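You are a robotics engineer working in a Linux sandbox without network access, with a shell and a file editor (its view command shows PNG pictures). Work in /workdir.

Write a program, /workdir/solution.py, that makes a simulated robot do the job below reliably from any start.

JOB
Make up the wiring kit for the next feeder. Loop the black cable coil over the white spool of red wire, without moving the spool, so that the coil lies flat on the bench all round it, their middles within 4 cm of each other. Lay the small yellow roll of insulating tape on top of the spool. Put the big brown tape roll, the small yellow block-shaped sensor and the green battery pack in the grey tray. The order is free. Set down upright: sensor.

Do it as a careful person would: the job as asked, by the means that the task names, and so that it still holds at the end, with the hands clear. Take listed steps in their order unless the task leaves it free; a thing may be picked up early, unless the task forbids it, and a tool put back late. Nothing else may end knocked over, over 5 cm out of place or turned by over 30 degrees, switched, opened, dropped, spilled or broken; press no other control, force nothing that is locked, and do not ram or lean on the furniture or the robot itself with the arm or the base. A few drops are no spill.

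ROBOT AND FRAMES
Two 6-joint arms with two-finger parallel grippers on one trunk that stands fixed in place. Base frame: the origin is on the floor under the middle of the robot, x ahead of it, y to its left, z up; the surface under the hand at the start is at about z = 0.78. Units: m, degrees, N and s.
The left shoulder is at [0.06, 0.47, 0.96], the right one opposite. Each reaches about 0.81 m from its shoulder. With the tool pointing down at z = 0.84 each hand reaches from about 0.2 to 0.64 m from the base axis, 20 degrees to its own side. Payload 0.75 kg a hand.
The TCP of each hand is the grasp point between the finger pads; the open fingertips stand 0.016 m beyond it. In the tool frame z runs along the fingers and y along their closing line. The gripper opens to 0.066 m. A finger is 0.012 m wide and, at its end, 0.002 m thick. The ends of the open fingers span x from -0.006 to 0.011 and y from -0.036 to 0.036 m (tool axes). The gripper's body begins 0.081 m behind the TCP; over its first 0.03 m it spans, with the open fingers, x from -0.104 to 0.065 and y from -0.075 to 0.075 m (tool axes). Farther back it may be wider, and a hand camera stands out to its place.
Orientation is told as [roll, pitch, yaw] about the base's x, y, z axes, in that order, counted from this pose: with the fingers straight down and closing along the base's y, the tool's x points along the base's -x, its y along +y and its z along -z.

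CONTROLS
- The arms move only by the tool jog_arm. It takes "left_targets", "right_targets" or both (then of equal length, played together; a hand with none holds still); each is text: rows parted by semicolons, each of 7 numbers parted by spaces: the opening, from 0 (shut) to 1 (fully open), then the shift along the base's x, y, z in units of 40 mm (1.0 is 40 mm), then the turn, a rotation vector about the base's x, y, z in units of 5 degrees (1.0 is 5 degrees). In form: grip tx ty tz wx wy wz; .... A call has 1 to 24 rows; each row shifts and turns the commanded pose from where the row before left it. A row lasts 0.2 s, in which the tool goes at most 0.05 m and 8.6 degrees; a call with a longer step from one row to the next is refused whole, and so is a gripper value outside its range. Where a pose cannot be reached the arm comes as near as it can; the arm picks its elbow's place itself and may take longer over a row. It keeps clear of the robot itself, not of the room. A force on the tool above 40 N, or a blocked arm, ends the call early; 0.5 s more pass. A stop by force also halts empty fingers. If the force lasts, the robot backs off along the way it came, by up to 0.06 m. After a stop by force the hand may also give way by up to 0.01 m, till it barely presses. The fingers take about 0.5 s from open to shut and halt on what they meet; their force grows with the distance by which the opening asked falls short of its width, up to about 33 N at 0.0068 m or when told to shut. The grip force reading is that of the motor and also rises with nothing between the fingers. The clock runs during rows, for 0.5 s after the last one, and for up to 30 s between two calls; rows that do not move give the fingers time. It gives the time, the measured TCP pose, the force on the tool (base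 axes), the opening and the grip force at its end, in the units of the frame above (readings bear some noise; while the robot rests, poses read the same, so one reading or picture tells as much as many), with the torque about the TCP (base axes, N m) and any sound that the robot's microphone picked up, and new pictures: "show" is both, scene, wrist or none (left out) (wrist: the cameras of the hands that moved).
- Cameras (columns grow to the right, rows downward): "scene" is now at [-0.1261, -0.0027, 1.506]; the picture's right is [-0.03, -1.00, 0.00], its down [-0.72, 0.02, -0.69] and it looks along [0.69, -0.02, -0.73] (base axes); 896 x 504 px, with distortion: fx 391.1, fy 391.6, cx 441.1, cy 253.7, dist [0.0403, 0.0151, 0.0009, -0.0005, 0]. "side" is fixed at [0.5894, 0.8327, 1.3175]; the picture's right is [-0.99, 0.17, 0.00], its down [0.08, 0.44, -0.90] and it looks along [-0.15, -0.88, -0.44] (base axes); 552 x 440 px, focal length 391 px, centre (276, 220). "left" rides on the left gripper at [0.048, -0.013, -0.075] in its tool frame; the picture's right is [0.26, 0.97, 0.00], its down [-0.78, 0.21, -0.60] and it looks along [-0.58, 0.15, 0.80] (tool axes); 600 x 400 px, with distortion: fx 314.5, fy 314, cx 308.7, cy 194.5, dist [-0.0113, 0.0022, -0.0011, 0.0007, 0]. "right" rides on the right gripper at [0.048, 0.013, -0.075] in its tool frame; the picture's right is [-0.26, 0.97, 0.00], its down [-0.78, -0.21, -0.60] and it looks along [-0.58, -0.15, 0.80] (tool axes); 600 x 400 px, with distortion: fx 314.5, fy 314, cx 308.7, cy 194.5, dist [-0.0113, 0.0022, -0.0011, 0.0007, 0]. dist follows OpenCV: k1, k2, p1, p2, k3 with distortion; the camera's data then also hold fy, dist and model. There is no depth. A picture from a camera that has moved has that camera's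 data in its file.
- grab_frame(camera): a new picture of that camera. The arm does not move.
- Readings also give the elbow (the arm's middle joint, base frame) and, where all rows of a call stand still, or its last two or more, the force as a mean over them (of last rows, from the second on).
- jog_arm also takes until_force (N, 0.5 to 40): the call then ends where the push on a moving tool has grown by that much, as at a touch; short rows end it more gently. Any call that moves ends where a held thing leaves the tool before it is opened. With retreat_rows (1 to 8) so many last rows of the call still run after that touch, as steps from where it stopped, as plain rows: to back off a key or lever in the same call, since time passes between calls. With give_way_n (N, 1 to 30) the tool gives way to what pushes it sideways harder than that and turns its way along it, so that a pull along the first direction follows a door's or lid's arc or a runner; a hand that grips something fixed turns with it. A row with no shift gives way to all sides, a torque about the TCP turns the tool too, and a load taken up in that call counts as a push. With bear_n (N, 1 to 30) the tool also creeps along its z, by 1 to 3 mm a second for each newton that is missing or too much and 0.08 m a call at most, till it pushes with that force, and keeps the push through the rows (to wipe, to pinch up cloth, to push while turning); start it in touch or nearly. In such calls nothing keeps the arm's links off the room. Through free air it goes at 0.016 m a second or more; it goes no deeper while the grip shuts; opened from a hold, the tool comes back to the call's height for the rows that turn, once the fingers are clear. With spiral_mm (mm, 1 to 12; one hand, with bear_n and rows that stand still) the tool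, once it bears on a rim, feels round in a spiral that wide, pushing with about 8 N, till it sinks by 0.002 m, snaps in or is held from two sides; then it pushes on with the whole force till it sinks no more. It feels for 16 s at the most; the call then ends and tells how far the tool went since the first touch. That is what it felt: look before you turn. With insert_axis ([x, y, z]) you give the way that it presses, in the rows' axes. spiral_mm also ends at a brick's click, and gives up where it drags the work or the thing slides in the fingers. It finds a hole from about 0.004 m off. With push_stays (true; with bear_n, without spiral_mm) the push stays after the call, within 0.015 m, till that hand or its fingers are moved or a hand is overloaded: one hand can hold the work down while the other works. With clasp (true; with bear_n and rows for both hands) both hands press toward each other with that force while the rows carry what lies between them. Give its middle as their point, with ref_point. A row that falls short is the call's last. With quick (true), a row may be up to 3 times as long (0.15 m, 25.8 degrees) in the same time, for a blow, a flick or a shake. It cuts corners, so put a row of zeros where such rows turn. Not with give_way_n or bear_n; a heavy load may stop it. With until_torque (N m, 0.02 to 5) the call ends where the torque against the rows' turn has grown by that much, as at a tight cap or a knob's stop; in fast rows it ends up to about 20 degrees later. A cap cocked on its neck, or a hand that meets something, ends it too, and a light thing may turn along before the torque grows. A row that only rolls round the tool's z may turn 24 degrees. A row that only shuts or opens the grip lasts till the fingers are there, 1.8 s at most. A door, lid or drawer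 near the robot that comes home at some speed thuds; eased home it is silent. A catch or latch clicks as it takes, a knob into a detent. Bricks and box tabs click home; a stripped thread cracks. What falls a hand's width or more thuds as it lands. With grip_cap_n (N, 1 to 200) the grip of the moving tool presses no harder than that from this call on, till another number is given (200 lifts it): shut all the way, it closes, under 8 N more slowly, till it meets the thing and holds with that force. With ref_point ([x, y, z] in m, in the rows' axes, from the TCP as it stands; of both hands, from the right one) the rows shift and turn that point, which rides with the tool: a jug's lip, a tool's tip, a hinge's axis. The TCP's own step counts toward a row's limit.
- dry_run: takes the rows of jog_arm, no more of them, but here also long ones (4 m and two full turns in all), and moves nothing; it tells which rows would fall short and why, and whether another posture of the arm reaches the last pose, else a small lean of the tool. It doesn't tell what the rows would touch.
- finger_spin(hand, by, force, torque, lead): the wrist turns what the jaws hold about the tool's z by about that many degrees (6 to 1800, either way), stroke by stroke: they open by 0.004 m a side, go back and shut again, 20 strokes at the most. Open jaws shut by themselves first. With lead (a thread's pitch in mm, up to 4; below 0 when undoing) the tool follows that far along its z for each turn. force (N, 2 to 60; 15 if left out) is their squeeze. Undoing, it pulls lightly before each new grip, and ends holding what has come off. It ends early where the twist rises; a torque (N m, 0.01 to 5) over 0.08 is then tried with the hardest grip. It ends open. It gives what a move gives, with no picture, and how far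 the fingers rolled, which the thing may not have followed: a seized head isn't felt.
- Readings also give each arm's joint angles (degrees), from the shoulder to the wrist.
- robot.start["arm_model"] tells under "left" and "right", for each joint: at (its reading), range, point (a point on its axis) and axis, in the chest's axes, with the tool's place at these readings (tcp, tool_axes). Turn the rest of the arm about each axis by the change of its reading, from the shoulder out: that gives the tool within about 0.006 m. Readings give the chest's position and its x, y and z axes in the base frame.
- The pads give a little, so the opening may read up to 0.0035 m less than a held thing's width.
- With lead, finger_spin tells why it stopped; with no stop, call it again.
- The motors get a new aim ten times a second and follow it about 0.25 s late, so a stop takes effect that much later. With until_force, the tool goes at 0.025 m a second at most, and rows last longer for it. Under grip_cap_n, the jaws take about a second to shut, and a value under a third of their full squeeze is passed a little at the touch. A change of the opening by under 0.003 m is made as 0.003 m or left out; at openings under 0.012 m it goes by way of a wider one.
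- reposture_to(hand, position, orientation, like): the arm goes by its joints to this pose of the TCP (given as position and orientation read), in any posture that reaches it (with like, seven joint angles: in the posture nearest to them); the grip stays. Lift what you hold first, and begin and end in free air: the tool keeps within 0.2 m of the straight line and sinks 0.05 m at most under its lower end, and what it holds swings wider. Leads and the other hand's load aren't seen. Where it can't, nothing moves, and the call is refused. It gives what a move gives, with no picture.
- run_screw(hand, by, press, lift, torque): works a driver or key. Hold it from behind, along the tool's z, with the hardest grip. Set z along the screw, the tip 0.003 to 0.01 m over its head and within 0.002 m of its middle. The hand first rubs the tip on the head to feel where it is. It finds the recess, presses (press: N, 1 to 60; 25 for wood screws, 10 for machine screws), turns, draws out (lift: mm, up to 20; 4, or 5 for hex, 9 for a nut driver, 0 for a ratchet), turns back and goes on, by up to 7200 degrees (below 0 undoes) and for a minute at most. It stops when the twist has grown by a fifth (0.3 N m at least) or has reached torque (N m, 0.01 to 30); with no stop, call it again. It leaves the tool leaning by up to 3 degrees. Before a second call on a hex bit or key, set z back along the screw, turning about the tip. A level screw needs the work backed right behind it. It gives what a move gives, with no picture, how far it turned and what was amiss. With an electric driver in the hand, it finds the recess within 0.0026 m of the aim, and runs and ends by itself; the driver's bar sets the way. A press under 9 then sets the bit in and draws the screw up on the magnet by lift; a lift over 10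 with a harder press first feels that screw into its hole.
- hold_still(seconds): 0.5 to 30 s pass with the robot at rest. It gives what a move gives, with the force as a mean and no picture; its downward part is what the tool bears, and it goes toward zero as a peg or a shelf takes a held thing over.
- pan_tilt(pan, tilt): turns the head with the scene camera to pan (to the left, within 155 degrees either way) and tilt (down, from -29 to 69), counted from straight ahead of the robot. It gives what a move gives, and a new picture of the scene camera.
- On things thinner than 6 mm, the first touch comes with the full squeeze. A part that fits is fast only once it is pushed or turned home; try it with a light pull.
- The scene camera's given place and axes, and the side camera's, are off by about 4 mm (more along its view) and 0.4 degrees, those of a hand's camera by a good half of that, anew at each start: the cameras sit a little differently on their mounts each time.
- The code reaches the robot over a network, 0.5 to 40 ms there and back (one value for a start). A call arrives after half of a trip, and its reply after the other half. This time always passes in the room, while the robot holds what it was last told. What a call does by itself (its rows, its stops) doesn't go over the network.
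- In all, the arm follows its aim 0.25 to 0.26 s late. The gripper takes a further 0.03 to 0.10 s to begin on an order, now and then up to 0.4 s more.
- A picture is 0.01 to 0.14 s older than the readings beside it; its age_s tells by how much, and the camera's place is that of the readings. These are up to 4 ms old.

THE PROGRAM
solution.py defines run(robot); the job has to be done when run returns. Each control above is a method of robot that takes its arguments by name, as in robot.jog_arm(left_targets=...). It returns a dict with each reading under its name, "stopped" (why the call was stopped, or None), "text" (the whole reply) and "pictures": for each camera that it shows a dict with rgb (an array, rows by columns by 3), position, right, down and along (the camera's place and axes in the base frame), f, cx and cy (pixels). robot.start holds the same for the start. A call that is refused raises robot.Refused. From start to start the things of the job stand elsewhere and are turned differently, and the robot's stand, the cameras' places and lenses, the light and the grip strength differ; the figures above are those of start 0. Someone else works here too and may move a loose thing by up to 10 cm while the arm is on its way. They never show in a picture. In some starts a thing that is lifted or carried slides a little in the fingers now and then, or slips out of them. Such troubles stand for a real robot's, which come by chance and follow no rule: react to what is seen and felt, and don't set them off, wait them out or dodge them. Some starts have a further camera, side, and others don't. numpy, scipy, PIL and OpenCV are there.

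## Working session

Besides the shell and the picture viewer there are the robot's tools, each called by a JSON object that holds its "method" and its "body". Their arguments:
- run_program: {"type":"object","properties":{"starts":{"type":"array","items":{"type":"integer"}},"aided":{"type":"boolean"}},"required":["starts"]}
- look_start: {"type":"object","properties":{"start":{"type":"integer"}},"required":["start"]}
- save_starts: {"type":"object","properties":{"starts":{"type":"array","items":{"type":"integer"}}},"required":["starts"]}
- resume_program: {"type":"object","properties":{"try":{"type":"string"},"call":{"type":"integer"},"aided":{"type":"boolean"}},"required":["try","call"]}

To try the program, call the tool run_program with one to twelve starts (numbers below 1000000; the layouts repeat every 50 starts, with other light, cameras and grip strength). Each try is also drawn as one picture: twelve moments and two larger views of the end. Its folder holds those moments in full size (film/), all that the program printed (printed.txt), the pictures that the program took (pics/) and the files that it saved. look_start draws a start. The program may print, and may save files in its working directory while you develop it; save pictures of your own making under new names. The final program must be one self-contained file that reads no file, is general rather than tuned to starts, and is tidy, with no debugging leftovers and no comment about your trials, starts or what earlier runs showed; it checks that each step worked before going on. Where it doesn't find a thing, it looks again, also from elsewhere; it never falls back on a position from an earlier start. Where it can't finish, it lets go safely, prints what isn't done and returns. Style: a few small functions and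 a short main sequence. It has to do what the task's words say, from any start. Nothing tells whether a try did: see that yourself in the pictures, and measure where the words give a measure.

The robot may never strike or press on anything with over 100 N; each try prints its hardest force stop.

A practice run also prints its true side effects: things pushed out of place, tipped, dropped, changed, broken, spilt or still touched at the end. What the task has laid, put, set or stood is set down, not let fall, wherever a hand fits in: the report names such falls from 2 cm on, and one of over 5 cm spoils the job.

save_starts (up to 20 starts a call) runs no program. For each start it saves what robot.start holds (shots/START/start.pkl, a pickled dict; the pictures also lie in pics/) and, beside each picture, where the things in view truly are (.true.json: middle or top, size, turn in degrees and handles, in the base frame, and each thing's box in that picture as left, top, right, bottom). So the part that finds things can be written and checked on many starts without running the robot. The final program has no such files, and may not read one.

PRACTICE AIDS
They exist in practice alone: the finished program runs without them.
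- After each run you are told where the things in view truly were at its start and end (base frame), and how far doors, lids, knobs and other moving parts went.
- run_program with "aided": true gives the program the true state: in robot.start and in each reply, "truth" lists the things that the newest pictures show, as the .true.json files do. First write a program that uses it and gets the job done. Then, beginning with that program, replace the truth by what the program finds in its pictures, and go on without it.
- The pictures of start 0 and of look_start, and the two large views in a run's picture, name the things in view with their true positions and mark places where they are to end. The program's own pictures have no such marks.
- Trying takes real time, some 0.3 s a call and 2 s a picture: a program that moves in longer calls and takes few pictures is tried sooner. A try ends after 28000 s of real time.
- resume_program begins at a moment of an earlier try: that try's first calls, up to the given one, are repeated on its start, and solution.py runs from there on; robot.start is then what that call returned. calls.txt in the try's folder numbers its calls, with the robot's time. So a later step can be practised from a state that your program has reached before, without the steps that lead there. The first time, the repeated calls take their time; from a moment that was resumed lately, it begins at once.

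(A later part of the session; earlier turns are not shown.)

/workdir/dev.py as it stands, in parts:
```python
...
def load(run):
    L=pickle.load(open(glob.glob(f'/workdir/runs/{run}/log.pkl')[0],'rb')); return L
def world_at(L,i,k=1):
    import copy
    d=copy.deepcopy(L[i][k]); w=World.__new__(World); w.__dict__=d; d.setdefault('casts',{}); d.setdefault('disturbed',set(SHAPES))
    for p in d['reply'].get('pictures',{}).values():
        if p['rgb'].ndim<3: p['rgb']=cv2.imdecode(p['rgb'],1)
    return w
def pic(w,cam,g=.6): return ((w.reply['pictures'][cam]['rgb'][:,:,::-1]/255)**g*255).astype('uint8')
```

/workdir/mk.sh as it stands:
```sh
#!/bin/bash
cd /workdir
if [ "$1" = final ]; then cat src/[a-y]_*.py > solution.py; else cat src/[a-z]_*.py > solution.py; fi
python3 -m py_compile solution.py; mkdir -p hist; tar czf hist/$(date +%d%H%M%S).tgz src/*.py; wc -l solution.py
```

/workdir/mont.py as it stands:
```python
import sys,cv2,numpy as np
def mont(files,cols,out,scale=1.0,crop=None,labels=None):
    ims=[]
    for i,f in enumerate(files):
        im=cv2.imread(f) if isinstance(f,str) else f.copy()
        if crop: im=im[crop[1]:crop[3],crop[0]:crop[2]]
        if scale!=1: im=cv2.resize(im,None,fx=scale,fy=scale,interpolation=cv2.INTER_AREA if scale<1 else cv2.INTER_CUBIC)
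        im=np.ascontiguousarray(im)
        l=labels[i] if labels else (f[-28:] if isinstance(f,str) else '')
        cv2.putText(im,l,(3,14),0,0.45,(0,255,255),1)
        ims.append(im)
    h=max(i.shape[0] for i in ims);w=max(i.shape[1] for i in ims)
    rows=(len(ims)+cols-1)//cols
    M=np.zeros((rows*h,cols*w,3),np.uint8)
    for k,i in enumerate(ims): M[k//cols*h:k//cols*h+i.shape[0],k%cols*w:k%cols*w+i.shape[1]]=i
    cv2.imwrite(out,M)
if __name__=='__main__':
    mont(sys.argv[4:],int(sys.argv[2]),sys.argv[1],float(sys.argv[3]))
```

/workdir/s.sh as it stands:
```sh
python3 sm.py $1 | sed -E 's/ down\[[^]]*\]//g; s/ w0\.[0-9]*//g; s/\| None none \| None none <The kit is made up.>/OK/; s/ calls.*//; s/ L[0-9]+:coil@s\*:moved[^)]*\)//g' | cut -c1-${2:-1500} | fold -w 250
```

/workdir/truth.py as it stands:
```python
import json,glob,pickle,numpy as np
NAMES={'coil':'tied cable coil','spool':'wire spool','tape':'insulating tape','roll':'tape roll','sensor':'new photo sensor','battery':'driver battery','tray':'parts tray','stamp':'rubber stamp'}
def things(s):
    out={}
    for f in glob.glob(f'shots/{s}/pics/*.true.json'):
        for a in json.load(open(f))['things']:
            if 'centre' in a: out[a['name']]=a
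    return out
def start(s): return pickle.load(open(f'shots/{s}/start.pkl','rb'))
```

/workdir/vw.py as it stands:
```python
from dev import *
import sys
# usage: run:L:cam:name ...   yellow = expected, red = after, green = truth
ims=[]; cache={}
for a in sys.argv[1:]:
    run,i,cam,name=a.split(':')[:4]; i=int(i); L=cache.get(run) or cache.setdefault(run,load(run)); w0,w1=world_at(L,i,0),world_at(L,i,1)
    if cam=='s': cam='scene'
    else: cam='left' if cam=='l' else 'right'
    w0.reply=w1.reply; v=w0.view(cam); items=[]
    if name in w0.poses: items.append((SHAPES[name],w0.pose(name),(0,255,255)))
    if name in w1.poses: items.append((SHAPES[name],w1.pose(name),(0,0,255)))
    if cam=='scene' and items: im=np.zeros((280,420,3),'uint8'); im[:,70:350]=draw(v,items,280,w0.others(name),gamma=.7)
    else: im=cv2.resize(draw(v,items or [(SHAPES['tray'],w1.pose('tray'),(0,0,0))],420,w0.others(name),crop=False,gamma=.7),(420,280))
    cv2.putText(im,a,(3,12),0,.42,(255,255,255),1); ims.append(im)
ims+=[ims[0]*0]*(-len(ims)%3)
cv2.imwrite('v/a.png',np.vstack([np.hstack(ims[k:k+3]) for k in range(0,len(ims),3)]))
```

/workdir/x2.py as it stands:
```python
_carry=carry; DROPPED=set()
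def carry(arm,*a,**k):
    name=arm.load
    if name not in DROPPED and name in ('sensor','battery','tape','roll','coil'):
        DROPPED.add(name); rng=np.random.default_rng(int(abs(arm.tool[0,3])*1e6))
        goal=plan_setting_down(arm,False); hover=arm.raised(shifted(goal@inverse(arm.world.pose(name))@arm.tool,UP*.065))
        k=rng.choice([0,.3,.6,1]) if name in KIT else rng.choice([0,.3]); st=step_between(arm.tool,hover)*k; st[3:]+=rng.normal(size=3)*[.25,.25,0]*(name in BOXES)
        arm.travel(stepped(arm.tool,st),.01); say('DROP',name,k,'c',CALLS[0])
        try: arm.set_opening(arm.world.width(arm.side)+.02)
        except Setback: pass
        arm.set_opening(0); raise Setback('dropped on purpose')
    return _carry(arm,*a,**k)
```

```bash
cd /workdir; grep -n -B7 -A8 '!!' runs/030_start75/out.txt | cut -c1-260; python3 - <<'E'
import pickle,numpy as np
np.set_printoptions(precision=1,suppress=True,linewidth=200)
for t in pickle.load(open('runs/030_start75/trace.pkl','rb')):
    if 102<=t[0]<=112: print(t[0],t[1],t[2],(t[3]-t[2]),t[4],t[5],t[6],t[7])
E
sed -n '108,109p' runs/030_start75/calls.txt | cut -c1-900
```

```text
21-PLAN coil right cost 2.1 tilt 8 w 0.050 q [ 51.  30.  52.  -1.  60. -83.] goal [0.487 0.036 0.78 ]
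22-  L13 c90 t211 r spoo@s:0.58/0.9 coil@s:0.80/0.4 roll@s:0.79/1.0 tape@s:0.66/1.0 tray@s:0.51/1.0 stam@s:0.78/1.0 batt@s:0.45/1.0 sens@s:0.57/1.0 coil@r:0.47/1.0e(-1,-7,-1)
23-  L14 c92 t215 r spoo@s:0.58/0.9 coil@s:0.75/0.3 roll@s:0.79/1.0 tape@s:0.66/1.0 tray@s:0.50/1.0 stam@s:0.79/1.0 batt@s:0.45/1.0 sens@s:0.58/1.0 coil@r:0.45/0.8e(0,-7,-1)
24-  L15 c95 t222 r spoo@s:0.58/0.9 roll@s:0.79/1.0 tape@s:0.66/1.0 tray@s:0.52/1.0 stam@s:0.80/1.0 batt@s:0.45/1.0 sens@s:0.58/1.0 coil@r:0.48/0.9e(1,-6,-1)
25-    shut c97 width 0.0497 33.7
26-  L16 c100 t232 r coil@s*:moved0.76/0.2e(4,-5,-7 tilt 14/14) spoo@s:0.58/0.9 roll@s:0.79/1.0 tape@s:0.65/1.0 tray@s:0.50/1.0 stam@s:0.79/1.0 batt@s:0.45/1.0 sens@s:0.57/1.0
27-  L17 c105 t243 r coil@s*:0.55/0.4e(2,0,-5 tilt 2/2) roll@s:0.79/1.0 tray@s:0.52/0.8 stam@s:0.78/1.0 batt@s:0.45/1.0 sens@s:0.56/1.0 tape@r:0.59/0.4e(-2,-1,1)
28:    !! 108 stopped in row 3 (right hand): the force on the tool passed its limit at 40 N (the readings are from after the stop); the commanded pose is now the measured one []
29-Setback: the right arm stopped: stopped in row 3 (right hand): the force on the tool passed its limit at 40 N (the readings are from after the stop); the commanded pose is now the measured one
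30-  L18 c114 t257 r coil@s*:0.51/0.3e(-1,1,-5 tilt 3/3) spoo@s:0.55/0.4 roll@s:0.78/1.0 tray@s:0.51/0.8 stam@s:0.79/1.0 batt@s:0.46/1.0 sens@s:0.55/1.0
31-  L19 c119 t265 r coil@s*:0.58/0.4e(-1,1,-5 tilt 0/1) spoo@s:0.54/0.3 roll@s:0.79/1.0 tray@s:0.50/0.8 stam@s:0.78/1.0 batt@s:0.45/1.0 sens@s:0.56/1.0
32-    goal c123 coil held [ 0.012 -0.081  0.051] sag 20 q [ 56.  41.  51.  -2.  59. -51.] z 0.788
33-  L20 c126 t277 r coil@s*:0.54/0.3e(-1,1,-5) roll@s:0.79/1.0 tray@s:0.52/0.9 stam@s:0.78/1.0 batt@s:0.46/1.0 sens@s:0.56/1.0 tape@r:0.56/0.6e(-2,-1,1)
34-  L21 c129 t284 r coil@s*:0.51/0.4e(-3,0,-5) roll@s:0.79/1.0 tray@s:0.48/1.0 stam@s:0.78/1.0 batt@s:0.45/1.0 sens@s:0.56/1.0
35-    let go c135 coil lowest 1.1 tilt 0.2 F [3.0, 4.3, 7.0] 0.0468
36-  L22 c141 t303 r spoo@s:0.36/0.5 coil@s:0.50/0.5 roll@s:0.79/1.0 tray@s:0.49/1.0 stam@s:0.78/1.0 batt@s:0.46/1.0 sens@s:0.58/1.0 spoo@r:0.39/0.6e(-3,-1,0) coil@r:0.49/0.6e(-3,0,-1) tape@r:0.66/0.9e(-2,-1,1)
102 right [ 55.4  39.7  44.9   2.3  67.5 -55. ] [ 0.7  1.1  1.8 -1.8 -3.5  0.6] [-15.6, -23.2, -7.4] coil 0.0468 False
103 right [ 55.2  39.6  50.3   2.6  61.1 -56.2] [ 0.5  1.7  2.2 -2.3 -3.7  1.3] [4.6, 8.1, -0.4] coil 0.0468 False
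104 right [ 55.1  39.5  49.8   2.2  61.1 -55.7] [ 0.5  2.6  2.  -2.4 -3.8  1.5] [-3.4, -4.5, -8.1] coil 0.0468 False
105 right [ 55.   39.6  49.9   2.1  61.  -55.7] [ 0.6  2.5  1.9 -2.3 -3.7  1.6] [1.4, 2.3, -5.3] coil 0.0468 False
106 right [ 53.9  39.8  50.4   3.3  60.2 -57.2] [ 0.5  4.2  2.5 -2.3 -4.2  1.2] [15.5, 23.1, -6.4] coil 0.0468 False
107 right [ 53.8  39.7  50.2   3.   59.9 -57.3] [ 0.6  5.2  3.  -2.2 -4.4  1. ] [21.5, 29.0, -8.9] coil 0.0468 False
108 right [ 53.9  39.8  50.9   3.3  59.5 -57.3] [ 0.6  6.3  2.7 -2.3 -4.2  0.7] [-2.6, -4.7, -3.1] coil 0.0468 True
109 left [ 18.8 100.2  98.2   1.4  89.2   7.2] [-0.8  0.4  0.5  0.7 -0.5 -1. ] [4.1, 2.4, 4.7] None 0.0659 False
110 right [ 53.8  39.7  50.9   3.4  59.6 -57.3] [ 0.   0.1  0.  -0.1 -0.1 -0. ] [-5.0, -6.2, -3.5] coil 0.0468 False
111 right [ 53.8  39.8  47.2   3.3  64.6 -57. ] [ 0.   1.9 -0.4 -0.1 -0.  -0.2] [-3.4, -4.5, -12.7] coil 0.0468 False
112 right [ 53.8  39.9  46.2   3.4  65.2 -57. ] [ 0.1  2.9  0.5 -0.  -0.8 -0.5] [6.3, 7.4, -8.6] coil 0.0468 False
108 249.8 s jog_arm
109 251.0 s jog_arm
```

```bash
cd /workdir; ./mk.sh; cat x2.py >> solution.py
```

```text
1788 solution.py
```

{"method": "run_program", "body": {"starts": [76,77,78,79,80,81], "aided": true}}

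```text
start 76: the program ran to its end; ended at 756 s after 299 calls; force stops 0; side effects: battery was dropped, not set down; tape was dropped, not set down; driver battery was let fall 10 cm into its place; picture: runs/031_start76/film.png
truly, at the start (base frame, m): tied cable coil middle [0.482, -0.256, 0.805], turned -25.0 degrees; assembly bench near end top [0.6, -0.15, 0.78], turned -180.0 degrees; insulating tape middle [0.253, -0.036, 0.789], turned 4.0 degrees; wire spool middle [0.557, -0.002, 0.812], turned -180.0 degrees; tape roll middle [0.322, 0.19, 0.804], turned -166.0 degrees; parts tray top [0.578, 0.2, 0.784], turned -149.0 degrees; new photo sensor middle [0.277, 0.433, 0.797], turned -117.0 degrees; driver battery middle [0.428, 0.399, 0.804], turned 1.0 degrees; rubber stamp middle [0.4, 0.5, 0.819], turned -180.0 degrees; parts tray middle [0.578, 0.2, 0.795], turned -149.0 degrees; pliers middle [0.649, 0.408, 0.788], turned 180.0 degrees
truly, at the end (base frame, m): tied cable coil middle [0.556, -0.008, 0.805], turned -22.0 degrees; assembly bench near end top [0.6, -0.15, 0.78], turned -180.0 degrees; insulating tape middle [0.555, -0.002, 0.853], turned 65.0 degrees; wire spool middle [0.557, -0.002, 0.812], turned -180.0 degrees; tape roll middle [0.617, 0.222, 0.807], turned -126.0 degrees; parts tray top [0.577, 0.207, 0.784], turned -160.0 degrees; new photo sensor middle [0.541, 0.17, 0.8], turned -46.0 degrees; driver battery middle [0.459, 0.267, 0.821], turned -62.0 degrees; test feeder plug middle [0.4, -0.55, 0.828], turned -180.0 degrees; rubber stamp middle [0.4, 0.5, 0.819], turned -180.0 degrees; ink pad middle [0.36, 0.67, 0.788], turned -180.0 degrees; test feeder outfeed shaft middle [0.454,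 -0.777, 0.896], turned to 0.0 degrees (shut 0.0, open 360.0); test feeder outfeed shaft middle [0.489, -0.777, 0.913], turned to 0.0 degrees (shut 0.0, open 360.0); test feeder outfeed shaft middle [0.526, -0.777, 0.931], turned to 0.0 degrees (shut 0.0, open 360.0); test feeder gate knob middle [0.551, -0.808, 1.138], turned to 90.0 degrees (shut 0.0, open 180.0); test feeder outfeed shaft middle [0.561, -0.777, 0.949], turned to 0.0 degrees (shut 0.0, open 360.0)
truly, parts that move: test feeder outfeed shaft turns from 0 (shut) to 360 (open) degrees: 0 at the start, 0 to 0 on the way, 0 at the end; test feeder outfeed shaft turns from 0 (shut) to 360 (open) degrees: 0 at the start, 0 to 0 on the way, 0 at the end; test feeder outfeed shaft turns from 0 (shut) to 360 (open) degrees: 0 at the start, 0 to 0 on the way, 0 at the end; test feeder outfeed shaft turns from 0 (shut) to 360 (open) degrees: 0 at the start, 0 to 0 on the way, 0 at the end; test feeder gate knob turns from 0 (shut) to 180 (open) degrees: 90 at the start, 90 to 90 on the way, 90 at the end; test feeder gate slides from 0 (shut) to 8 (open) mm: 3.7 at the start, 3.7 to 3.7 on the way, 3.7 at the end; test feeder outfeed shaft turns from 0 (shut) to 360 (open) degrees: 0 at the start, 0 to 0 on the way, 0 at the end

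start 77: the program ran to its end; ended at 727 s after 299 calls; force stops 0; side effects: tape was dropped, not set down; new sensor was dropped, not set down; insulating tape was dropped, not set down; coil was dropped, not set down; tape roll was let fall 8 cm into its place; picture: runs/031_start77/film.png
truly, at the start (base frame, m): tied cable coil middle [0.4, -0.27, 0.805], turned 180.0 degrees; assembly bench near end top [0.6, -0.1, 0.78], turned 180.0 degrees; insulating tape middle [0.382, -0.097, 0.789], turned 142.0 degrees; wire spool middle [0.453, 0.028, 0.812], turned 180.0 degrees; tape roll middle [0.246, 0.132, 0.804], turned 64.0 degrees; parts tray top [0.643, 0.191, 0.784], turned 7.0 degrees; new photo sensor middle [0.28, 0.462, 0.797], turned -96.0 degrees; driver battery middle [0.505, 0.37, 0.804], turned -130.0 degrees; rubber stamp middle [0.4, 0.55, 0.819], turned 180.0 degrees; parts tray middle [0.643, 0.191, 0.795], turned 7.0 degrees; pliers middle [0.649, 0.457, 0.788], turned 180.0 degrees
truly, at the end (base frame, m): tied cable coil middle [0.457, 0.03, 0.805], turned -109.0 degrees; assembly bench near end top [0.6, -0.1, 0.78], turned 180.0 degrees; insulating tape middle [0.455, 0.03, 0.853], turned -176.0 degrees; wire spool middle [0.453, 0.028, 0.812], turned -180.0 degrees; tape roll middle [0.671, 0.206, 0.807], turned 171.0 degrees; parts tray top [0.643, 0.191, 0.784], turned 7.0 degrees; new photo sensor middle [0.583, 0.226, 0.8], turned -175.0 degrees; driver battery middle [0.593, 0.158, 0.805], turned 157.0 degrees; test feeder plug middle [0.4, -0.5, 0.828], turned 180.0 degrees; rubber stamp middle [0.4, 0.55, 0.819], turned 180.0 degrees; test feeder outfeed shaft middle [0.454, -0.727, 0.896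], turned to 0.0 degrees (shut 0.0, open 360.0); test feeder outfeed shaft middle [0.489, -0.727, 0.913], turned to 0.0 degrees (shut 0.0, open 360.0); test feeder outfeed shaft middle [0.525, -0.727, 0.931], turned to 0.0 degrees (shut 0.0, open 360.0); test feeder gate knob middle [0.55, -0.758, 1.138], turned to 90.0 degrees (shut 0.0, open 180.0); test feeder outfeed shaft middle [0.561, -0.727, 0.949], turned to 0.0 degrees (shut 0.0, open 360.0); test feeder gate middle [0.574, -0.727, 1.171], slid to 0.0037 (shut 0.0, open 0.008)
truly, parts that move: test feeder outfeed shaft turns from 0 (shut) to 360 (open) degrees: 0 at the start, 0 to 0 on the way, 0 at the end; test feeder outfeed shaft turns from 0 (shut) to 360 (open) degrees: 0 at the start, 0 to 0 on the way, 0 at the end; test feeder outfeed shaft turns from 0 (shut) to 360 (open) degrees: 0 at the start, 0 to 0 on the way, 0 at the end; test feeder gate knob turns from 0 (shut) to 180 (open) degrees: 90 at the start, 90 to 90 on the way, 90 at the end; test feeder outfeed shaft turns from 0 (shut) to 360 (open) degrees: 0 at the start, 0 to 0 on the way, 0 at the end; test feeder gate slides from 0 (shut) to 8 (open) mm: 3.7 at the start, 3.7 to 3.7 on the way, 3.7 at the end; test feeder outfeed shaft turns from 0 (shut) to 360 (open) degrees: 0 at the start, 0 to 0 on the way, 0 at the end; test feeder outfeed shaft turns from 0 (shut) to 360 (open) degrees: 0 at the start, 0 to 0 on the way, 0 at the end

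start 78: the program ran to its end; ended at 1058 s after 427 calls; force stops 0; side effects: tape was dropped, not set down; battery was dropped, not set down; coil was dropped, not set down; insulating tape was dropped, not set down; tape roll was let fall 8 cm into its place; picture: runs/031_start78/film.png
truly, at the start (base frame, m): tied cable coil middle [0.393, -0.377, 0.805], turned -148.0 degrees; assembly bench near end top [0.6, -0.25, 0.78], turned 180.0 degrees; insulating tape middle [0.256, -0.085, 0.789], turned 16.0 degrees; wire spool middle [0.521, -0.122, 0.812], turned 180.0 degrees; tape roll middle [0.432, 0.121, 0.804], turned -19.0 degrees; parts tray top [0.596, 0.159, 0.784], turned 84.0 degrees; new photo sensor middle [0.291, 0.163, 0.797], turned 175.0 degrees; driver battery middle [0.294, 0.327, 0.804], turned -58.0 degrees; parts tray middle [0.596, 0.159, 0.795], turned 84.0 degrees; rubber stamp middle [0.4, 0.4, 0.819], turned 180.0 degrees
truly, at the end (base frame, m): tied cable coil middle [0.525, -0.125, 0.805], turned -104.0 degrees; assembly bench near end top [0.6, -0.25, 0.78], turned 180.0 degrees; insulating tape middle [0.522, -0.121, 0.853], turned 11.0 degrees; wire spool middle [0.521, -0.122, 0.812], turned 180.0 degrees; tape roll middle [0.573, 0.111, 0.82], turned 12.0 degrees; parts tray top [0.596, 0.156, 0.784], turned 84.0 degrees; new photo sensor middle [0.64, 0.208, 0.8], turned 172.0 degrees; driver battery middle [0.576, 0.202, 0.807], turned 174.0 degrees; test feeder plug middle [0.4, -0.65, 0.828], turned 180.0 degrees; ink pad middle [0.36, 0.57, 0.788], turned 180.0 degrees; rubber stamp middle [0.4, 0.4, 0.819], turned 180.0 degrees; test feeder outfeed shaft middle [0.454, -0.877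, 0.896], turned to 0.0 degrees (shut 0.0, open 360.0); test feeder outfeed shaft middle [0.489, -0.877, 0.913], turned to 0.0 degrees (shut 0.0, open 360.0); test feeder outfeed shaft middle [0.525, -0.877, 0.931], turned to 0.0 degrees (shut 0.0, open 360.0); test record pad middle [0.62, 0.59, 0.783], turned 180.0 degrees; test feeder outfeed shaft middle [0.561, -0.877, 0.949], turned to 0.0 degrees (shut 0.0, open 360.0)
truly, parts that move: test feeder outfeed shaft turns from 0 (shut) to 360 (open) degrees: 0 at the start, 0 to 0 on the way, 0 at the end; test feeder outfeed shaft turns from 0 (shut) to 360 (open) degrees: 0 at the start, 0 to 0 on the way, 0 at the end; test feeder outfeed shaft turns from 0 (shut) to 360 (open) degrees: 0 at the start, 0 to 0 on the way, 0 at the end; test feeder outfeed shaft turns from 0 (shut) to 360 (open) degrees: 0 at the start, 0 to 0 on the way, 0 at the end; test feeder gate slides from 0 (shut) to 8 (open) mm: 3.7 at the start, 3.7 to 3.7 on the way, 3.7 at the end; test feeder outfeed shaft turns from 0 (shut) to 360 (open) degrees: 0 at the start, 0 to 0 on the way, 0 at the end

start 79: the program ran to its end; ended at 862 s after 337 calls; force stops 0; side effects: none; picture: runs/031_start79/film.png
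truly, at the start (base frame, m): tied cable coil middle [0.415, -0.316, 0.805], turned -101.0 degrees; assembly bench near end top [0.65, -0.15, 0.78], turned 180.0 degrees; insulating tape middle [0.331, -0.039, 0.789], turned -155.0 degrees; wire spool middle [0.496, -0.031, 0.812], turned 180.0 degrees; tape roll middle [0.311, 0.187, 0.804], turned 129.0 degrees; parts tray top [0.656, 0.082, 0.784], turned -100.0 degrees; new photo sensor middle [0.462, 0.206, 0.797], turned -179.0 degrees; driver battery middle [0.541, 0.28, 0.804], turned 70.0 degrees; rubber stamp middle [0.45, 0.5, 0.819], turned 180.0 degrees; parts tray middle [0.656, 0.082, 0.795], turned -100.0 degrees
truly, at the end (base frame, m): tied cable coil middle [0.415, -0.316, 0.805], turned -101.0 degrees; assembly bench near end top [0.65, -0.15, 0.78], turned 180.0 degrees; insulating tape middle [0.5, -0.031, 0.853], turned 178.0 degrees; wire spool middle [0.496, -0.031, 0.812], turned 180.0 degrees; tape roll middle [0.311, 0.187, 0.804], turned 129.0 degrees; parts tray top [0.656, 0.082, 0.784], turned -100.0 degrees; new photo sensor middle [0.633, 0.14, 0.8], turned -103.0 degrees; driver battery middle [0.682, 0.113, 0.807], turned -24.0 degrees; test feeder plug middle [0.45, -0.55, 0.828], turned 180.0 degrees; rubber stamp middle [0.45, 0.5, 0.819], turned 180.0 degrees; ink pad middle [0.41, 0.67, 0.788], turned 180.0 degrees; test feeder outfeed shaft middle [0.504, -0.777, 0.896], turned to 0.0 degrees (shut 0.0, open 360.0); test feeder outfeed shaft middle [0.539, -0.777, 0.913], turned to 0.0 degrees (shut 0.0, open 360.0); test feeder outfeed shaft middle [0.575, -0.777, 0.931], turned to 0.0 degrees (shut 0.0, open 360.0); test feeder gate knob middle [0.6, -0.808, 1.138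], turned to 90.0 degrees (shut 0.0, open 180.0); test feeder outfeed shaft middle [0.611, -0.777, 0.949], turned to 0.0 degrees (shut 0.0, open 360.0)
truly, parts that move: test feeder outfeed shaft turns from 0 (shut) to 360 (open) degrees: 0 at the start, 0 to 0 on the way, 0 at the end; test feeder outfeed shaft turns from 0 (shut) to 360 (open) degrees: 0 at the start, 0 to 0 on the way, 0 at the end; test feeder gate slides from 0 (shut) to 8 (open) mm: 3.7 at the start, 3.7 to 3.7 on the way, 3.7 at the end; test feeder outfeed shaft turns from 0 (shut) to 360 (open) degrees: 0 at the start, 0 to 0 on the way, 0 at the end; test feeder outfeed shaft turns from 0 (shut) to 360 (open) degrees: 0 at the start, 0 to 0 on the way, 0 at the end; test feeder outfeed shaft turns from 0 (shut) to 360 (open) degrees: 0 at the start, 0 to 0 on the way, 0 at the end; test feeder gate knob turns from 0 (shut) to 180 (open) degrees: 90 at the start, 90 to 90 on the way, 90 at the end; test feeder outfeed shaft turns from 0 (shut) to 360 (open) degrees: 0 at the start, 0 to 0 on the way, 0 at the end

start 80: the program ran to its end; ended at 788 s after 320 calls; force stops 0; side effects: battery was dropped, not set down; driver battery was let fall 8 cm into its place; picture: runs/031_start80/film.png
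truly, at the start (base frame, m): tied cable coil middle [0.506, -0.316, 0.805], turned -7.0 degrees; assembly bench near end top [0.6, -0.2, 0.78], turned 180.0 degrees; insulating tape middle [0.281, -0.202, 0.789], turned -55.0 degrees; wire spool middle [0.399, -0.085, 0.812], turned 180.0 degrees; tape roll middle [0.3, 0.166, 0.804], turned 118.0 degrees; parts tray top [0.562, 0.144, 0.784], turned 44.0 degrees; new photo sensor middle [0.291, 0.294, 0.797], turned 150.0 degrees; driver battery middle [0.417, 0.324, 0.804], turned 151.0 degrees; parts tray middle [0.562, 0.144, 0.795], turned 44.0 degrees; rubber stamp middle [0.4, 0.45, 0.819], turned 180.0 degrees; pliers middle [0.649, 0.357, 0.788], turned 180.0 degrees
truly, at the end (base frame, m): tied cable coil middle [0.401, -0.09, 0.805], turned 43.0 degrees; assembly bench near end top [0.6, -0.2, 0.78], turned 180.0 degrees; insulating tape middle [0.399, -0.086, 0.853], turned -62.0 degrees; wire spool middle [0.399, -0.085, 0.812], turned 180.0 degrees; tape roll middle [0.585, 0.169, 0.807], turned 129.0 degrees; parts tray top [0.562, 0.143, 0.784], turned 45.0 degrees; new photo sensor middle [0.559, 0.081, 0.8], turned 75.0 degrees; driver battery middle [0.522, 0.105, 0.818], turned 1.0 degrees; test feeder plug middle [0.4, -0.6, 0.828], turned 180.0 degrees; rubber stamp middle [0.4, 0.45, 0.819], turned 180.0 degrees; ink pad middle [0.36, 0.62, 0.788], turned 180.0 degrees; test feeder outfeed shaft middle [0.454, -0.827, 0.896], turned to 0.0 degrees (shut 0.0, open 360.0); test feeder outfeed shaft middle [0.489, -0.827, 0.913], turned to 0.0 degrees (shut 0.0, open 360.0); test feeder outfeed shaft middle [0.525, -0.827, 0.931], turned to 0.0 degrees (shut 0.0, open 360.0); test feeder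 outfeed shaft middle [0.561, -0.827, 0.949], turned to 0.0 degrees (shut 0.0, open 360.0); test feeder gate knob middle [0.55, -0.858, 1.138], turned to 90.0 degrees (shut 0.0, open 180.0)
truly, parts that move: test feeder outfeed shaft turns from 0 (shut) to 360 (open) degrees: 0 at the start, 0 to 0 on the way, 0 at the end; test feeder gate slides from 0 (shut) to 8 (open) mm: 3.7 at the start, 3.7 to 3.7 on the way, 3.7 at the end; test feeder gate knob turns from 0 (shut) to 180 (open) degrees: 90 at the start, 90 to 90 on the way, 90 at the end; test feeder outfeed shaft turns from 0 (shut) to 360 (open) degrees: 0 at the start, 0 to 0 on the way, 0 at the end; test feeder outfeed shaft turns from 0 (shut) to 360 (open) degrees: 0 at the start, 0 to 0 on the way, 0 at the end; test feeder outfeed shaft turns from 0 (shut) to 360 (open) degrees: 0 at the start, 0 to 0 on the way, 0 at the end; test feeder outfeed shaft turns from 0 (shut) to 360 (open) degrees: 0 at the start, 0 to 0 on the way, 0 at the end; test feeder outfeed shaft turns from 0 (shut) to 360 (open) degrees: 0 at the start, 0 to 0 on the way, 0 at the end

start 81: the program ran to its end; ended at 575 s after 249 calls; force stops 0; side effects: battery was dropped, not set down; new sensor was dropped, not set down; new photo sensor was let fall 10 cm into its place; driver battery was let fall 10 cm into its place; picture: runs/031_start81/film.png
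truly, at the start (base frame, m): tied cable coil middle [0.398, -0.383, 0.805], turned 177.0 degrees; assembly bench near end top [0.6, -0.2, 0.78], turned 180.0 degrees; insulating tape middle [0.254, -0.189, 0.789], turned -127.0 degrees; wire spool middle [0.415, -0.177, 0.812], turned 180.0 degrees; tape roll middle [0.298, 0.183, 0.804], turned 129.0 degrees; parts tray top [0.637, 0.061, 0.784], turned -106.0 degrees; new photo sensor middle [0.243, 0.335, 0.797], turned 57.0 degrees; driver battery middle [0.313, 0.321, 0.804], turned -97.0 degrees; rubber stamp middle [0.4, 0.45, 0.819], turned 180.0 degrees; pliers middle [0.649, 0.357, 0.788], turned 180.0 degrees; parts tray middle [0.637, 0.061, 0.795], turned -106.0 degrees; test record pad middle [0.62, 0.5, 0.783], turned 180.0 degrees; spanner middle [0.8, 0.25, 0.784], turned -150.0 degrees
truly, at the end (base frame, m): tied cable coil middle [0.419, -0.179, 0.805], turned -151.0 degrees; assembly bench near end top [0.6, -0.2, 0.78], turned 180.0 degrees; insulating tape middle [0.415, -0.178, 0.853], turned -137.0 degrees; wire spool middle [0.415, -0.177, 0.812], turned 180.0 degrees; tape roll middle [0.592, 0.046, 0.807], turned 128.0 degrees; parts tray top [0.609, 0.079, 0.784], turned -111.0 degrees; new photo sensor middle [0.577, 0.113, 0.8], turned -167.0 degrees; driver battery middle [0.641, 0.119, 0.807], turned 158.0 degrees; test feeder plug middle [0.4, -0.6, 0.828], turned 180.0 degrees; rubber stamp middle [0.4, 0.45, 0.819], turned 180.0 degrees; ink pad middle [0.36, 0.62, 0.788], turned 180.0 degrees; test feeder outfeed shaft middle [0.454, -0.827, 0.896], turned to 0.0 degrees (shut 0.0, open 360.0); test feeder outfeed shaft middle [0.489, -0.827, 0.913], turned to 0.0 degrees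 (shut 0.0, open 360.0); test feeder outfeed shaft middle [0.525, -0.827, 0.931], turned to 0.0 degrees (shut 0.0, open 360.0); test feeder outfeed shaft middle [0.561, -0.827, 0.949], turned to 0.0 degrees (shut 0.0, open 360.0); test feeder gate middle [0.574, -0.827, 1.171], slid to 0.0037 (shut 0.0, open 0.008)
truly, parts that move: test feeder outfeed shaft turns from 0 (shut) to 360 (open) degrees: 0 at the start, 0 to 0 on the way, 0 at the end; test feeder gate slides from 0 (shut) to 8 (open) mm: 3.7 at the start, 3.7 to 3.7 on the way, 3.7 at the end; test feeder outfeed shaft turns from 0 (shut) to 360 (open) degrees: 0 at the start, 0 to 0 on the way, 0 at the end; test feeder outfeed shaft turns from 0 (shut) to 360 (open) degrees: 0 at the start, 0 to 0 on the way, 0 at the end; test feeder outfeed shaft turns from 0 (shut) to 360 (open) degrees: 0 at the start, 0 to 0 on the way, 0 at the end; test feeder outfeed shaft turns from 0 (shut) to 360 (open) degrees: 0 at the start, 0 to 0 on the way, 0 at the end; test feeder gate knob turns from 0 (shut) to 180 (open) degrees: 90 at the start, 90 to 90 on the way, 90 at the end; test feeder outfeed shaft turns from 0 (shut) to 360 (open) degrees: 0 at the start, 0 to 0 on the way, 0 at the end
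```

```bash
cd /workdir; ./s.sh 031 2200 | sed -E 's/!! [0-9]+ None \[[^]]*\]//g'
```

```text
== 031_start76 | tray l0.2 t-0 | tape l3.6 t42 <DROP tape 0.3 c 34>  <dropped on purpose> L9:tape@s:found0.75/1.0e(1,4,1) | tape l3.6 t42 | coil r6.4 t-11 <DROP coil 0.3 c 94> <dropped on purpose> L22:coil@s:found0.73/1.0e(3
,5,-1) | coil r6.5 t-11 sag21 | roll l1.0 t10 <DROP roll 0.6 c 158> <dropped on purpose> L35:roll@s:found0.38/0.9e(7,6,-13 tilt 0/17) L35:roll@l:found0.02/0.7e(7,6,-13 tilt 0/17) L35:roll@l:found0.16/0.8e(7,6,-13 tilt 0/17) L35:roll@l:found0.24/0.8e(
7,6,-13 tilt 0/17) L35:roll@l:found0.42/0.7e(7,6,-13 tilt 0/17) L35:roll@r:found0.01/0.7e(7,6,-13 tilt 0/17) L35:roll@r:found0.29/0.4e(7,6,-13 tilt 0/17) L35:roll@r:found1.03/0.0e(7,6,-13 tilt 0/17) L35:roll@r:found0.34/0.5e(7,6,-13 tilt 0/17) | NUDG
E l0.4 t20 | sensor l0.3 t0 <DROP sensor 0.3 c 217>  <dropped on purpose> L42:sens@s:found0.61/1.0e(0,7,1,-0d) | sensor l0.4 t7 | battery l0.3 t8 <DROP battery 0.6 c 266> <dropped on purpose> L55:batt@s:found0.42/1.0e(16,13
,-18,37d tilt 90/39) L55:sens@s:moved0.70/1.0e(0,5,2,-0d) L55:batt@l:found0.14/1.0e(16,13,-18,37d tilt 90/39) L55:batt@l:found0.28/1.0e(16,13,-18,37d tilt 90/39) L55:batt@l:found0.40/0.5e(16,13,-18,37d tilt 90/39) L55:batt@l:found0.39/0.4e(16,13,-18,
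37d tilt 90/39) L55:batt@r:found0.24/1.0e(16,13,-18,37d tilt 90/39) L55:batt@r:found0.37/0.3e(16,13,-18,37d tilt 90/39) L55:batt@r:found0.15/1.0e(16,13,-18,37d tilt 90/39) L55:batt@r:found0.22/0.9e(16,13,-18,37d tilt 90/39) | None none <Not done: the
 battery pack is not in the tray> <cpu 271
== 031_start77 | tape r3.0 t28 <DROP tape 0.3 c 18>  <dropped on purpose> L5:tape@s:found0.76/1.0e(5,2,1) | tape r2.8 t28 | coil r2.6 t-8 <DROP coil 0.0 c 81>  <dropped on purpose> L18:coil@s:found0
.77/1.0e(5,5,-2) | coil r3.0 t-0 L20:coil@s:moved0.76/0.6e(7,5,-2) <the coil (moved)> | coil r2.9 t-0 sag18 | roll l2.9 t35 <DROP roll 1.0 c 151>  <dropped on purpose> L33:roll@s:found0.76/1.0e(2,4,1) | sensor l1.6 t15 <DRO
P sensor 0.3 c 171>  <dropped on purpose> L38:sens@s:found0.42/1.0e(0,4,7,88d tilt 0/90) L38:sens@l:found0.70/0.5e(1,4,0,0d tilt 90/90) | sensor l3.6 t44 L42:sens@l*:moved0.71/0.7e(-2,4,-1,-0d tilt 90/90) | sensor l1.0 t23 
| battery l3.2 t23 <DROP battery 0.0 c 260>  <dropped on purpose> L60:batt@s:found0.45/1.0e(-1,3,0,0d tilt 90/93) | battery l3.7 t23 OK <cpu 255
== 031_start78 | tape r2.0 t10 <DROP tape 0.0 c 18>  <dropped on purpose> L5:tape@s:found0.65/1.0e(-3,-4,1) | tape r2.0 t10 | coil r2.8 t-8 <DROP coil 0.3 c 77>  <dropped on purpose> L19:coil@s:foun
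d0.69/1.0e(0,-4,-1) | coil r2.7 t8 sag14 | roll l1.5 t20 <DROP roll 0.6 c 136> <dropped on purpose> L32:roll@s:found0.29/0.7 L32:roll@l:found0.01/0.8 L32:roll@l:found0.31/0.3 L32:roll@l:found0.17/0.8 L32:roll@l:found0.29/0.7 L32:roll@r:found0.00/0.4 
L32:roll@r:found0.12/0.5 L32:roll@r:found0.00/0.0 L32:roll@r:found0.31/0.3 | sensor l0.4 t7 <DROP sensor 0.3 c 182>  <dropped on purpose> L37:roll@s:found0.28/0.7 L37:sens@s:found0.65/1.0e(4,-1,-3,-62d tilt 0/90) L37:roll@l
:found0.05/0.1 L37:roll@l:found0.33/0.3 L37:roll@l:found0.17/0.5 L37:roll@l:found0.26/0.7 L37:roll@r:found0.00/0.6 L37:roll@r:found0.33/0.1 L37:roll@r:found0.00/0.0 L37:roll@r:found0.32/0.3 | sensor l0.2 t7 L38:sens@l:moved0.77/1.0e(1,-2,0,33d tilt 9
0/90) <the sensor (moved)> L39:roll@s:found0.28/0.8 L39:roll@l:found0.03/0.2 L39:roll@l:found0.33/0.3 L39:roll@l:found0.17/0.8 L39:roll@l:found0.32/0.7 L39:roll@r:found0.00/0.5 L39:roll@r:found0.32/0.1 L39:roll@r:found0.00/0.0 L39:roll@r:found0.31/0.
3 | sensor l3.2 t-29 L49:roll@s:found0.27/0.7 L49:roll@l:found0.01/0.9 L49:roll@l:found0.35/0.5e(-30,19,13 tilt 90/17) L49:roll@l:found0.16/0.8e(-30,19,13 tilt 90/17) L49:roll@l:found0.28/0.7e(-30,19,13 tilt 90/17) L49:roll@r:found0.00/0.5e(-30,19,13
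 tilt 90/17) L49:roll@r:found0.32/0.1e(-30,19,13 tilt 90/17) L49:roll@r:found0.00/0.0e(-30,19,13 tilt 90/17) L49:roll@r:found0.29/0.3e(-30,19,13 tilt 90/17) | battery l2.8 t15 L50:roll@s:gone0.19/1.0e(-30,19,13 tilt 90/17) L51:roll@s:gone0.18/1.0e(-2
8,17,13 tilt 90/17) L52:roll@s:gone0.18/1.0e(-28,17,13 tilt 90/17) L53:roll@s:gone0.16/0.9e(-27,17,13 tilt 90/17) <DROP battery 0.3 c 331> <dropped on purpose> L54:roll@s:gone0.18/1.0e(-28,17,13 tilt 90/17) L54:roll@s:found0.27/0.7 L54:batt@s:found0.
49/1.0e(2,-3,0,0d) L54:roll@l:found0.01/0.3 L54:roll@l:found0.34/0.3 L54:roll@l:found0.20/0.7 L54:roll@l:found0.27/0.7 L54:roll@r:found0.00/0.5 L54:roll@r:found0.32/0.1 L54:roll@r:found0.12/0.0 L54:ro
== 031_start79 | tray l10.1 t28 L1:tray@l:moved0.43/0.7e(22,-11,0,12d) <the tray (moved)> | tray l11.7 t28 L2:tray@s:moved0.63/0.7e(3,4,0,-1d) L2:tray@l:gone0.15/0.5e(3,4,0,-1d) <the tray (gone)> L3:tray@s:found0.55/0.9 | tray l10.2 t28 L4:tray@l:mov
ed0.48/0.7e(22,-9,0,11d) <the tray (moved)> | tray l11.3 t28 L5:tray@s:moved0.65/0.7e(4,4,0,-1d) L5:tray@l:gone0.13/0.5e(4,4,0,-1d) <the tray (gone)> L6:tray@s:found0.56/0.9 | tray l10.3 t28 L7:tray@l:moved0.41/0.6e(20,-9,0,10d) <the tray (moved)> | 
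tray l11.3 t28 L8:tray@s:moved0.66/0.7e(5,4,0,-1d) L8:tray@l:gone0.16/0.5e(5,4,0,-1d) <the tray (gone)> L9:tray@s:found0.56/0.9 L9:tray@l:found0.15/0.6 L9:tray@l:found0.63/0.2 L9:tray@l:found0.44/0.7e(2,-1,0,-1d) L9:tray@l:found0.56/0.3 L9:tray@r:fou
nd0.41/0.2 L9:tray@r:found0.40/0.4 L9:tray@r:found0.54/0.2 L9:tray@r:found0.51/0.5 | tray l10.4 t28 L10:tray@l:moved0.50/0.7e(21,-8,0,11d) <the tray (moved)> | tape r2.8 t28 L11:tray@s:moved0.57/0.9e(2,-1,0,-1d) <DROP tape 0.3 c 88> !! 89 None ['hear
d: thud'] <dropped on purpose> L15:tape@s:found0.70/1.0e(4,-2,1) | tape r2.6 t28 | sensor l2.8 t30 L24:roll@l:moved0.53/0.5e(13,-39,0) L25:roll@s:moved0.75/1.0e(2,-3,0) <DROP sensor 0.6 c 145>  <dropped on purpose> L28:sens
@s:found0.62/1.0e(10,0,-2,85d tilt 0/90) | sensor l2.8 t30 L29:sens@l:moved0.59/1.0e(1,-6,0,-35d tilt 90/90) <the sensor (moved)> | sensor l4.4 t51 L30:batt@l:moved0.38/0.6e(9,-14,0,4d) L31:batt@s:moved0.64/1.0e(3,-2,0,-2d) L32:sens@l:moved0.70/1.0e(
0,1,0,38d tilt 90/90) <the sensor (moved)> | sensor l7.7 t23 L33:tray@l:moved0.56/0.3e(35,-10,0,4d) L34:tray@s:moved0.55/0.9e(2,2,0,-1d) L34:sens@l:moved0.52/0.9e(1,-2,0,13d tilt 90/90) <the sensor (moved)> | sensor l4.1 t51 L36:tray@l:moved0.63/0.3e
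(15,-5,0,3d) | sensor l4.0 t30 L43:batt@l:moved0.49/1.0e(10,5,0,7d) L49:tray@l:gone0.28/0.6e(10,-4,0,2d) L50:tray@l:moved0.50/0.8e(-1,-1,0,2d) | battery l5.1 t45 L51:batt@l:moved0.50/1.0e(1,-5,0,4d) <the battery (moved)> | battery l5.2 t45 L55:batt@l
*:moved0.47/0.7e(-4,-2,-6,1d tilt 12/0) <DROP battery 0.0 c 281>  <dropped on purpose> L56:batt@s:found0.61/1.0e(-1,-1,0,-2d) | battery l5.0 t45 | None none L66:coil@s:found
== 031_start80 | tape r1.5 t-0 <DROP tape 0.0 c 15>  <dropped on purpose> L5:tape@s:found0.64/1.0e(0,3,1) | tape r1.5 t-0 | coil r2.5 t-0 <DROP coil 0.0 c 64> <dropped on purpose> L18:coil@s:found0.62/1.0e(11,3,-2) | coil r2
.6 t-0 sag16 | roll l1.2 t-10 <DROP roll 0.0 c 134>  <dropped on purpose> L32:roll@s:found0.71/1.0e(4,6,0) | roll l1.2 t-10 | sensor l0.5 t7 <DROP sensor 0.0 c 189>  <dropped on purpose> L45:sens@
s:found0.62/1.0e(5,6,0,1d tilt 90/90) | sensor l3.9 t51 L54:sens@l:moved0.69/1.0e(7,9,0,1d tilt 90/90) L54:sens@l:moved0.68/1.0e(5,7,0,1d tilt 90/90) | sensor l3.4 t-29 | battery l2.1 t8 <DROP battery 1.0 c 287> <dropped on purpose> L68:batt@s:found0
.19/1.0 L68:batt@l:found0.09/0.6 L68:batt@l:found0.15/0.8 L68:batt@l:found0.47/1.0e(3,6,1,50d tilt 90/94) L68:batt@l:found0.14/0.4e(3,6,1,50d tilt 90/94) L68:batt@r:found0.23/0.9e(3,6,1,50d tilt 90/94) L68:batt@r:found0.55/0.2e(3,6,1,50d tilt 90/94) 
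L68:batt@r:found0.31/0.3e(3,6,1,50d tilt 90/94) L68:batt@r:found0.20/0.5e(3,6,1,50d tilt 90/94) | None none <The kit is made up.> <cpu 281
== 031_start81 | tray l1.7 t28 | tape r1.5 t-0 <DROP tape 0.0 c 38>  <dropped on purpose> L9:tape@s:found0.63/1.0e(-2,-1,1) | tape r1.5 t-0 | coil r2.5 t-0 <DROP coil 0.0 c 88>  <dropped on purpose>
 L22:coil@s:found0.70/1.0e(-1,-4,-1) | coil r2.6 t8 sag10 | roll l3.2 t35 <DROP roll 0.6 c 151>  <dropped on purpose> L35:roll@s:found0.80/1.0e(3,-1,0) | roll l3.0 t35 | sensor l3.5 t-22 <DROP sensor 1.0 c 208> !! 209 None 
['heard: thud'] <dropped on purpose> L48:sens@s:found0.51/0.8e(4,0,1,-5d) | battery l5.1 t37 <DROP battery 1.0 c 232>  <dropped on purpose> L53:batt@s:found0.36/0.9 L53:batt@l:found0.98/0.1 L53:batt@l:found0.67/0.4e(3,0,1,2
d) L53:batt@l:found0.66/0.9e(2,0,1,1d) | None none <The kit is made up.> <cpu 185
```

```bash
cd /workdir; export OMP_NUM_THREADS=1; python3 vw.py 031_start79:1:l:tray 031_start79:2:l:tray 031_start79:4:l:tray 031_start79:24:l:roll 031_start79:30:l:battery 031_start79:33:l:tray; python3 - <<'E'
from dev import *
L=load('031_start79'); w=world_at(L,1,0); print(w.casts, w.state[:30].round(4))
a=cv2.imread('v/a.png'); b=np.hstack([cv2.resize(pic(world_at(L,i,1),'left',1),(630,420)) for i in (1,2)])
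cv2.imwrite('v/a.png',np.vstack([a,b]))
E
grep -E "^  L(0|1|2) " runs/031_start79/out.txt
```

```text
{'scene': array([0.99900089, 0.99056147, 1.01040459]), 'left': array([1.00290208, 1.00361568, 0.99347154]), 'right': array([1.00564765, 0.98605438, 1.00824883])} [ 0.      0.     -0.      0.     -0.     -0.     -0.     -0.     -0.
  0.     -0.     -0.      0.0004 -0.0026 -0.0006  0.0016  0.0003  0.0002
  0.0026 -0.0003  0.005   0.0007  0.0011  0.0005  0.0002  0.0008  0.0017
 -0.0023 -0.0006  0.0007]
  L0 c3 t10 survey spoo@s:found0.65/1.0e(2,-1,0) coil@s:found0.70/1.0e(5,-2,-1) roll@s:found0.69/1.0e(2,0,0) tape@s:found0.70/1.0e(2,-1,1) tray@s:found0.57/0.9 stam@s:found0.76/1.0e(4,3,-5,3d) batt@s:found0.63/1.0e(3,1,0,-2d) sens@s:found0.67/1.0e(3,0,1,3d)
  L1 c6 t33 l spoo@s:0.67/1.0 coil@s:0.68/1.0 roll@s:0.68/1.0 tape@s:0.71/1.0 tray@s:0.65/0.7 stam@s:0.76/1.0 batt@s:0.63/1.0 sens@s:0.67/1.0 tray@l:moved0.43/0.7e(22,-11,0,12d)
  L2 c11 t42 l spoo@s:0.64/1.0 coil@s:0.68/1.0 roll@s:0.68/1.0 tape@s:0.70/1.0 tray@s:moved0.63/0.7e(3,4,0,-1d) stam@s:0.75/0.9 batt@s:0.64/1.0 sens@s:0.66/1.0 tray@l:gone0.15/0.5e(3,4,0,-1d)
```

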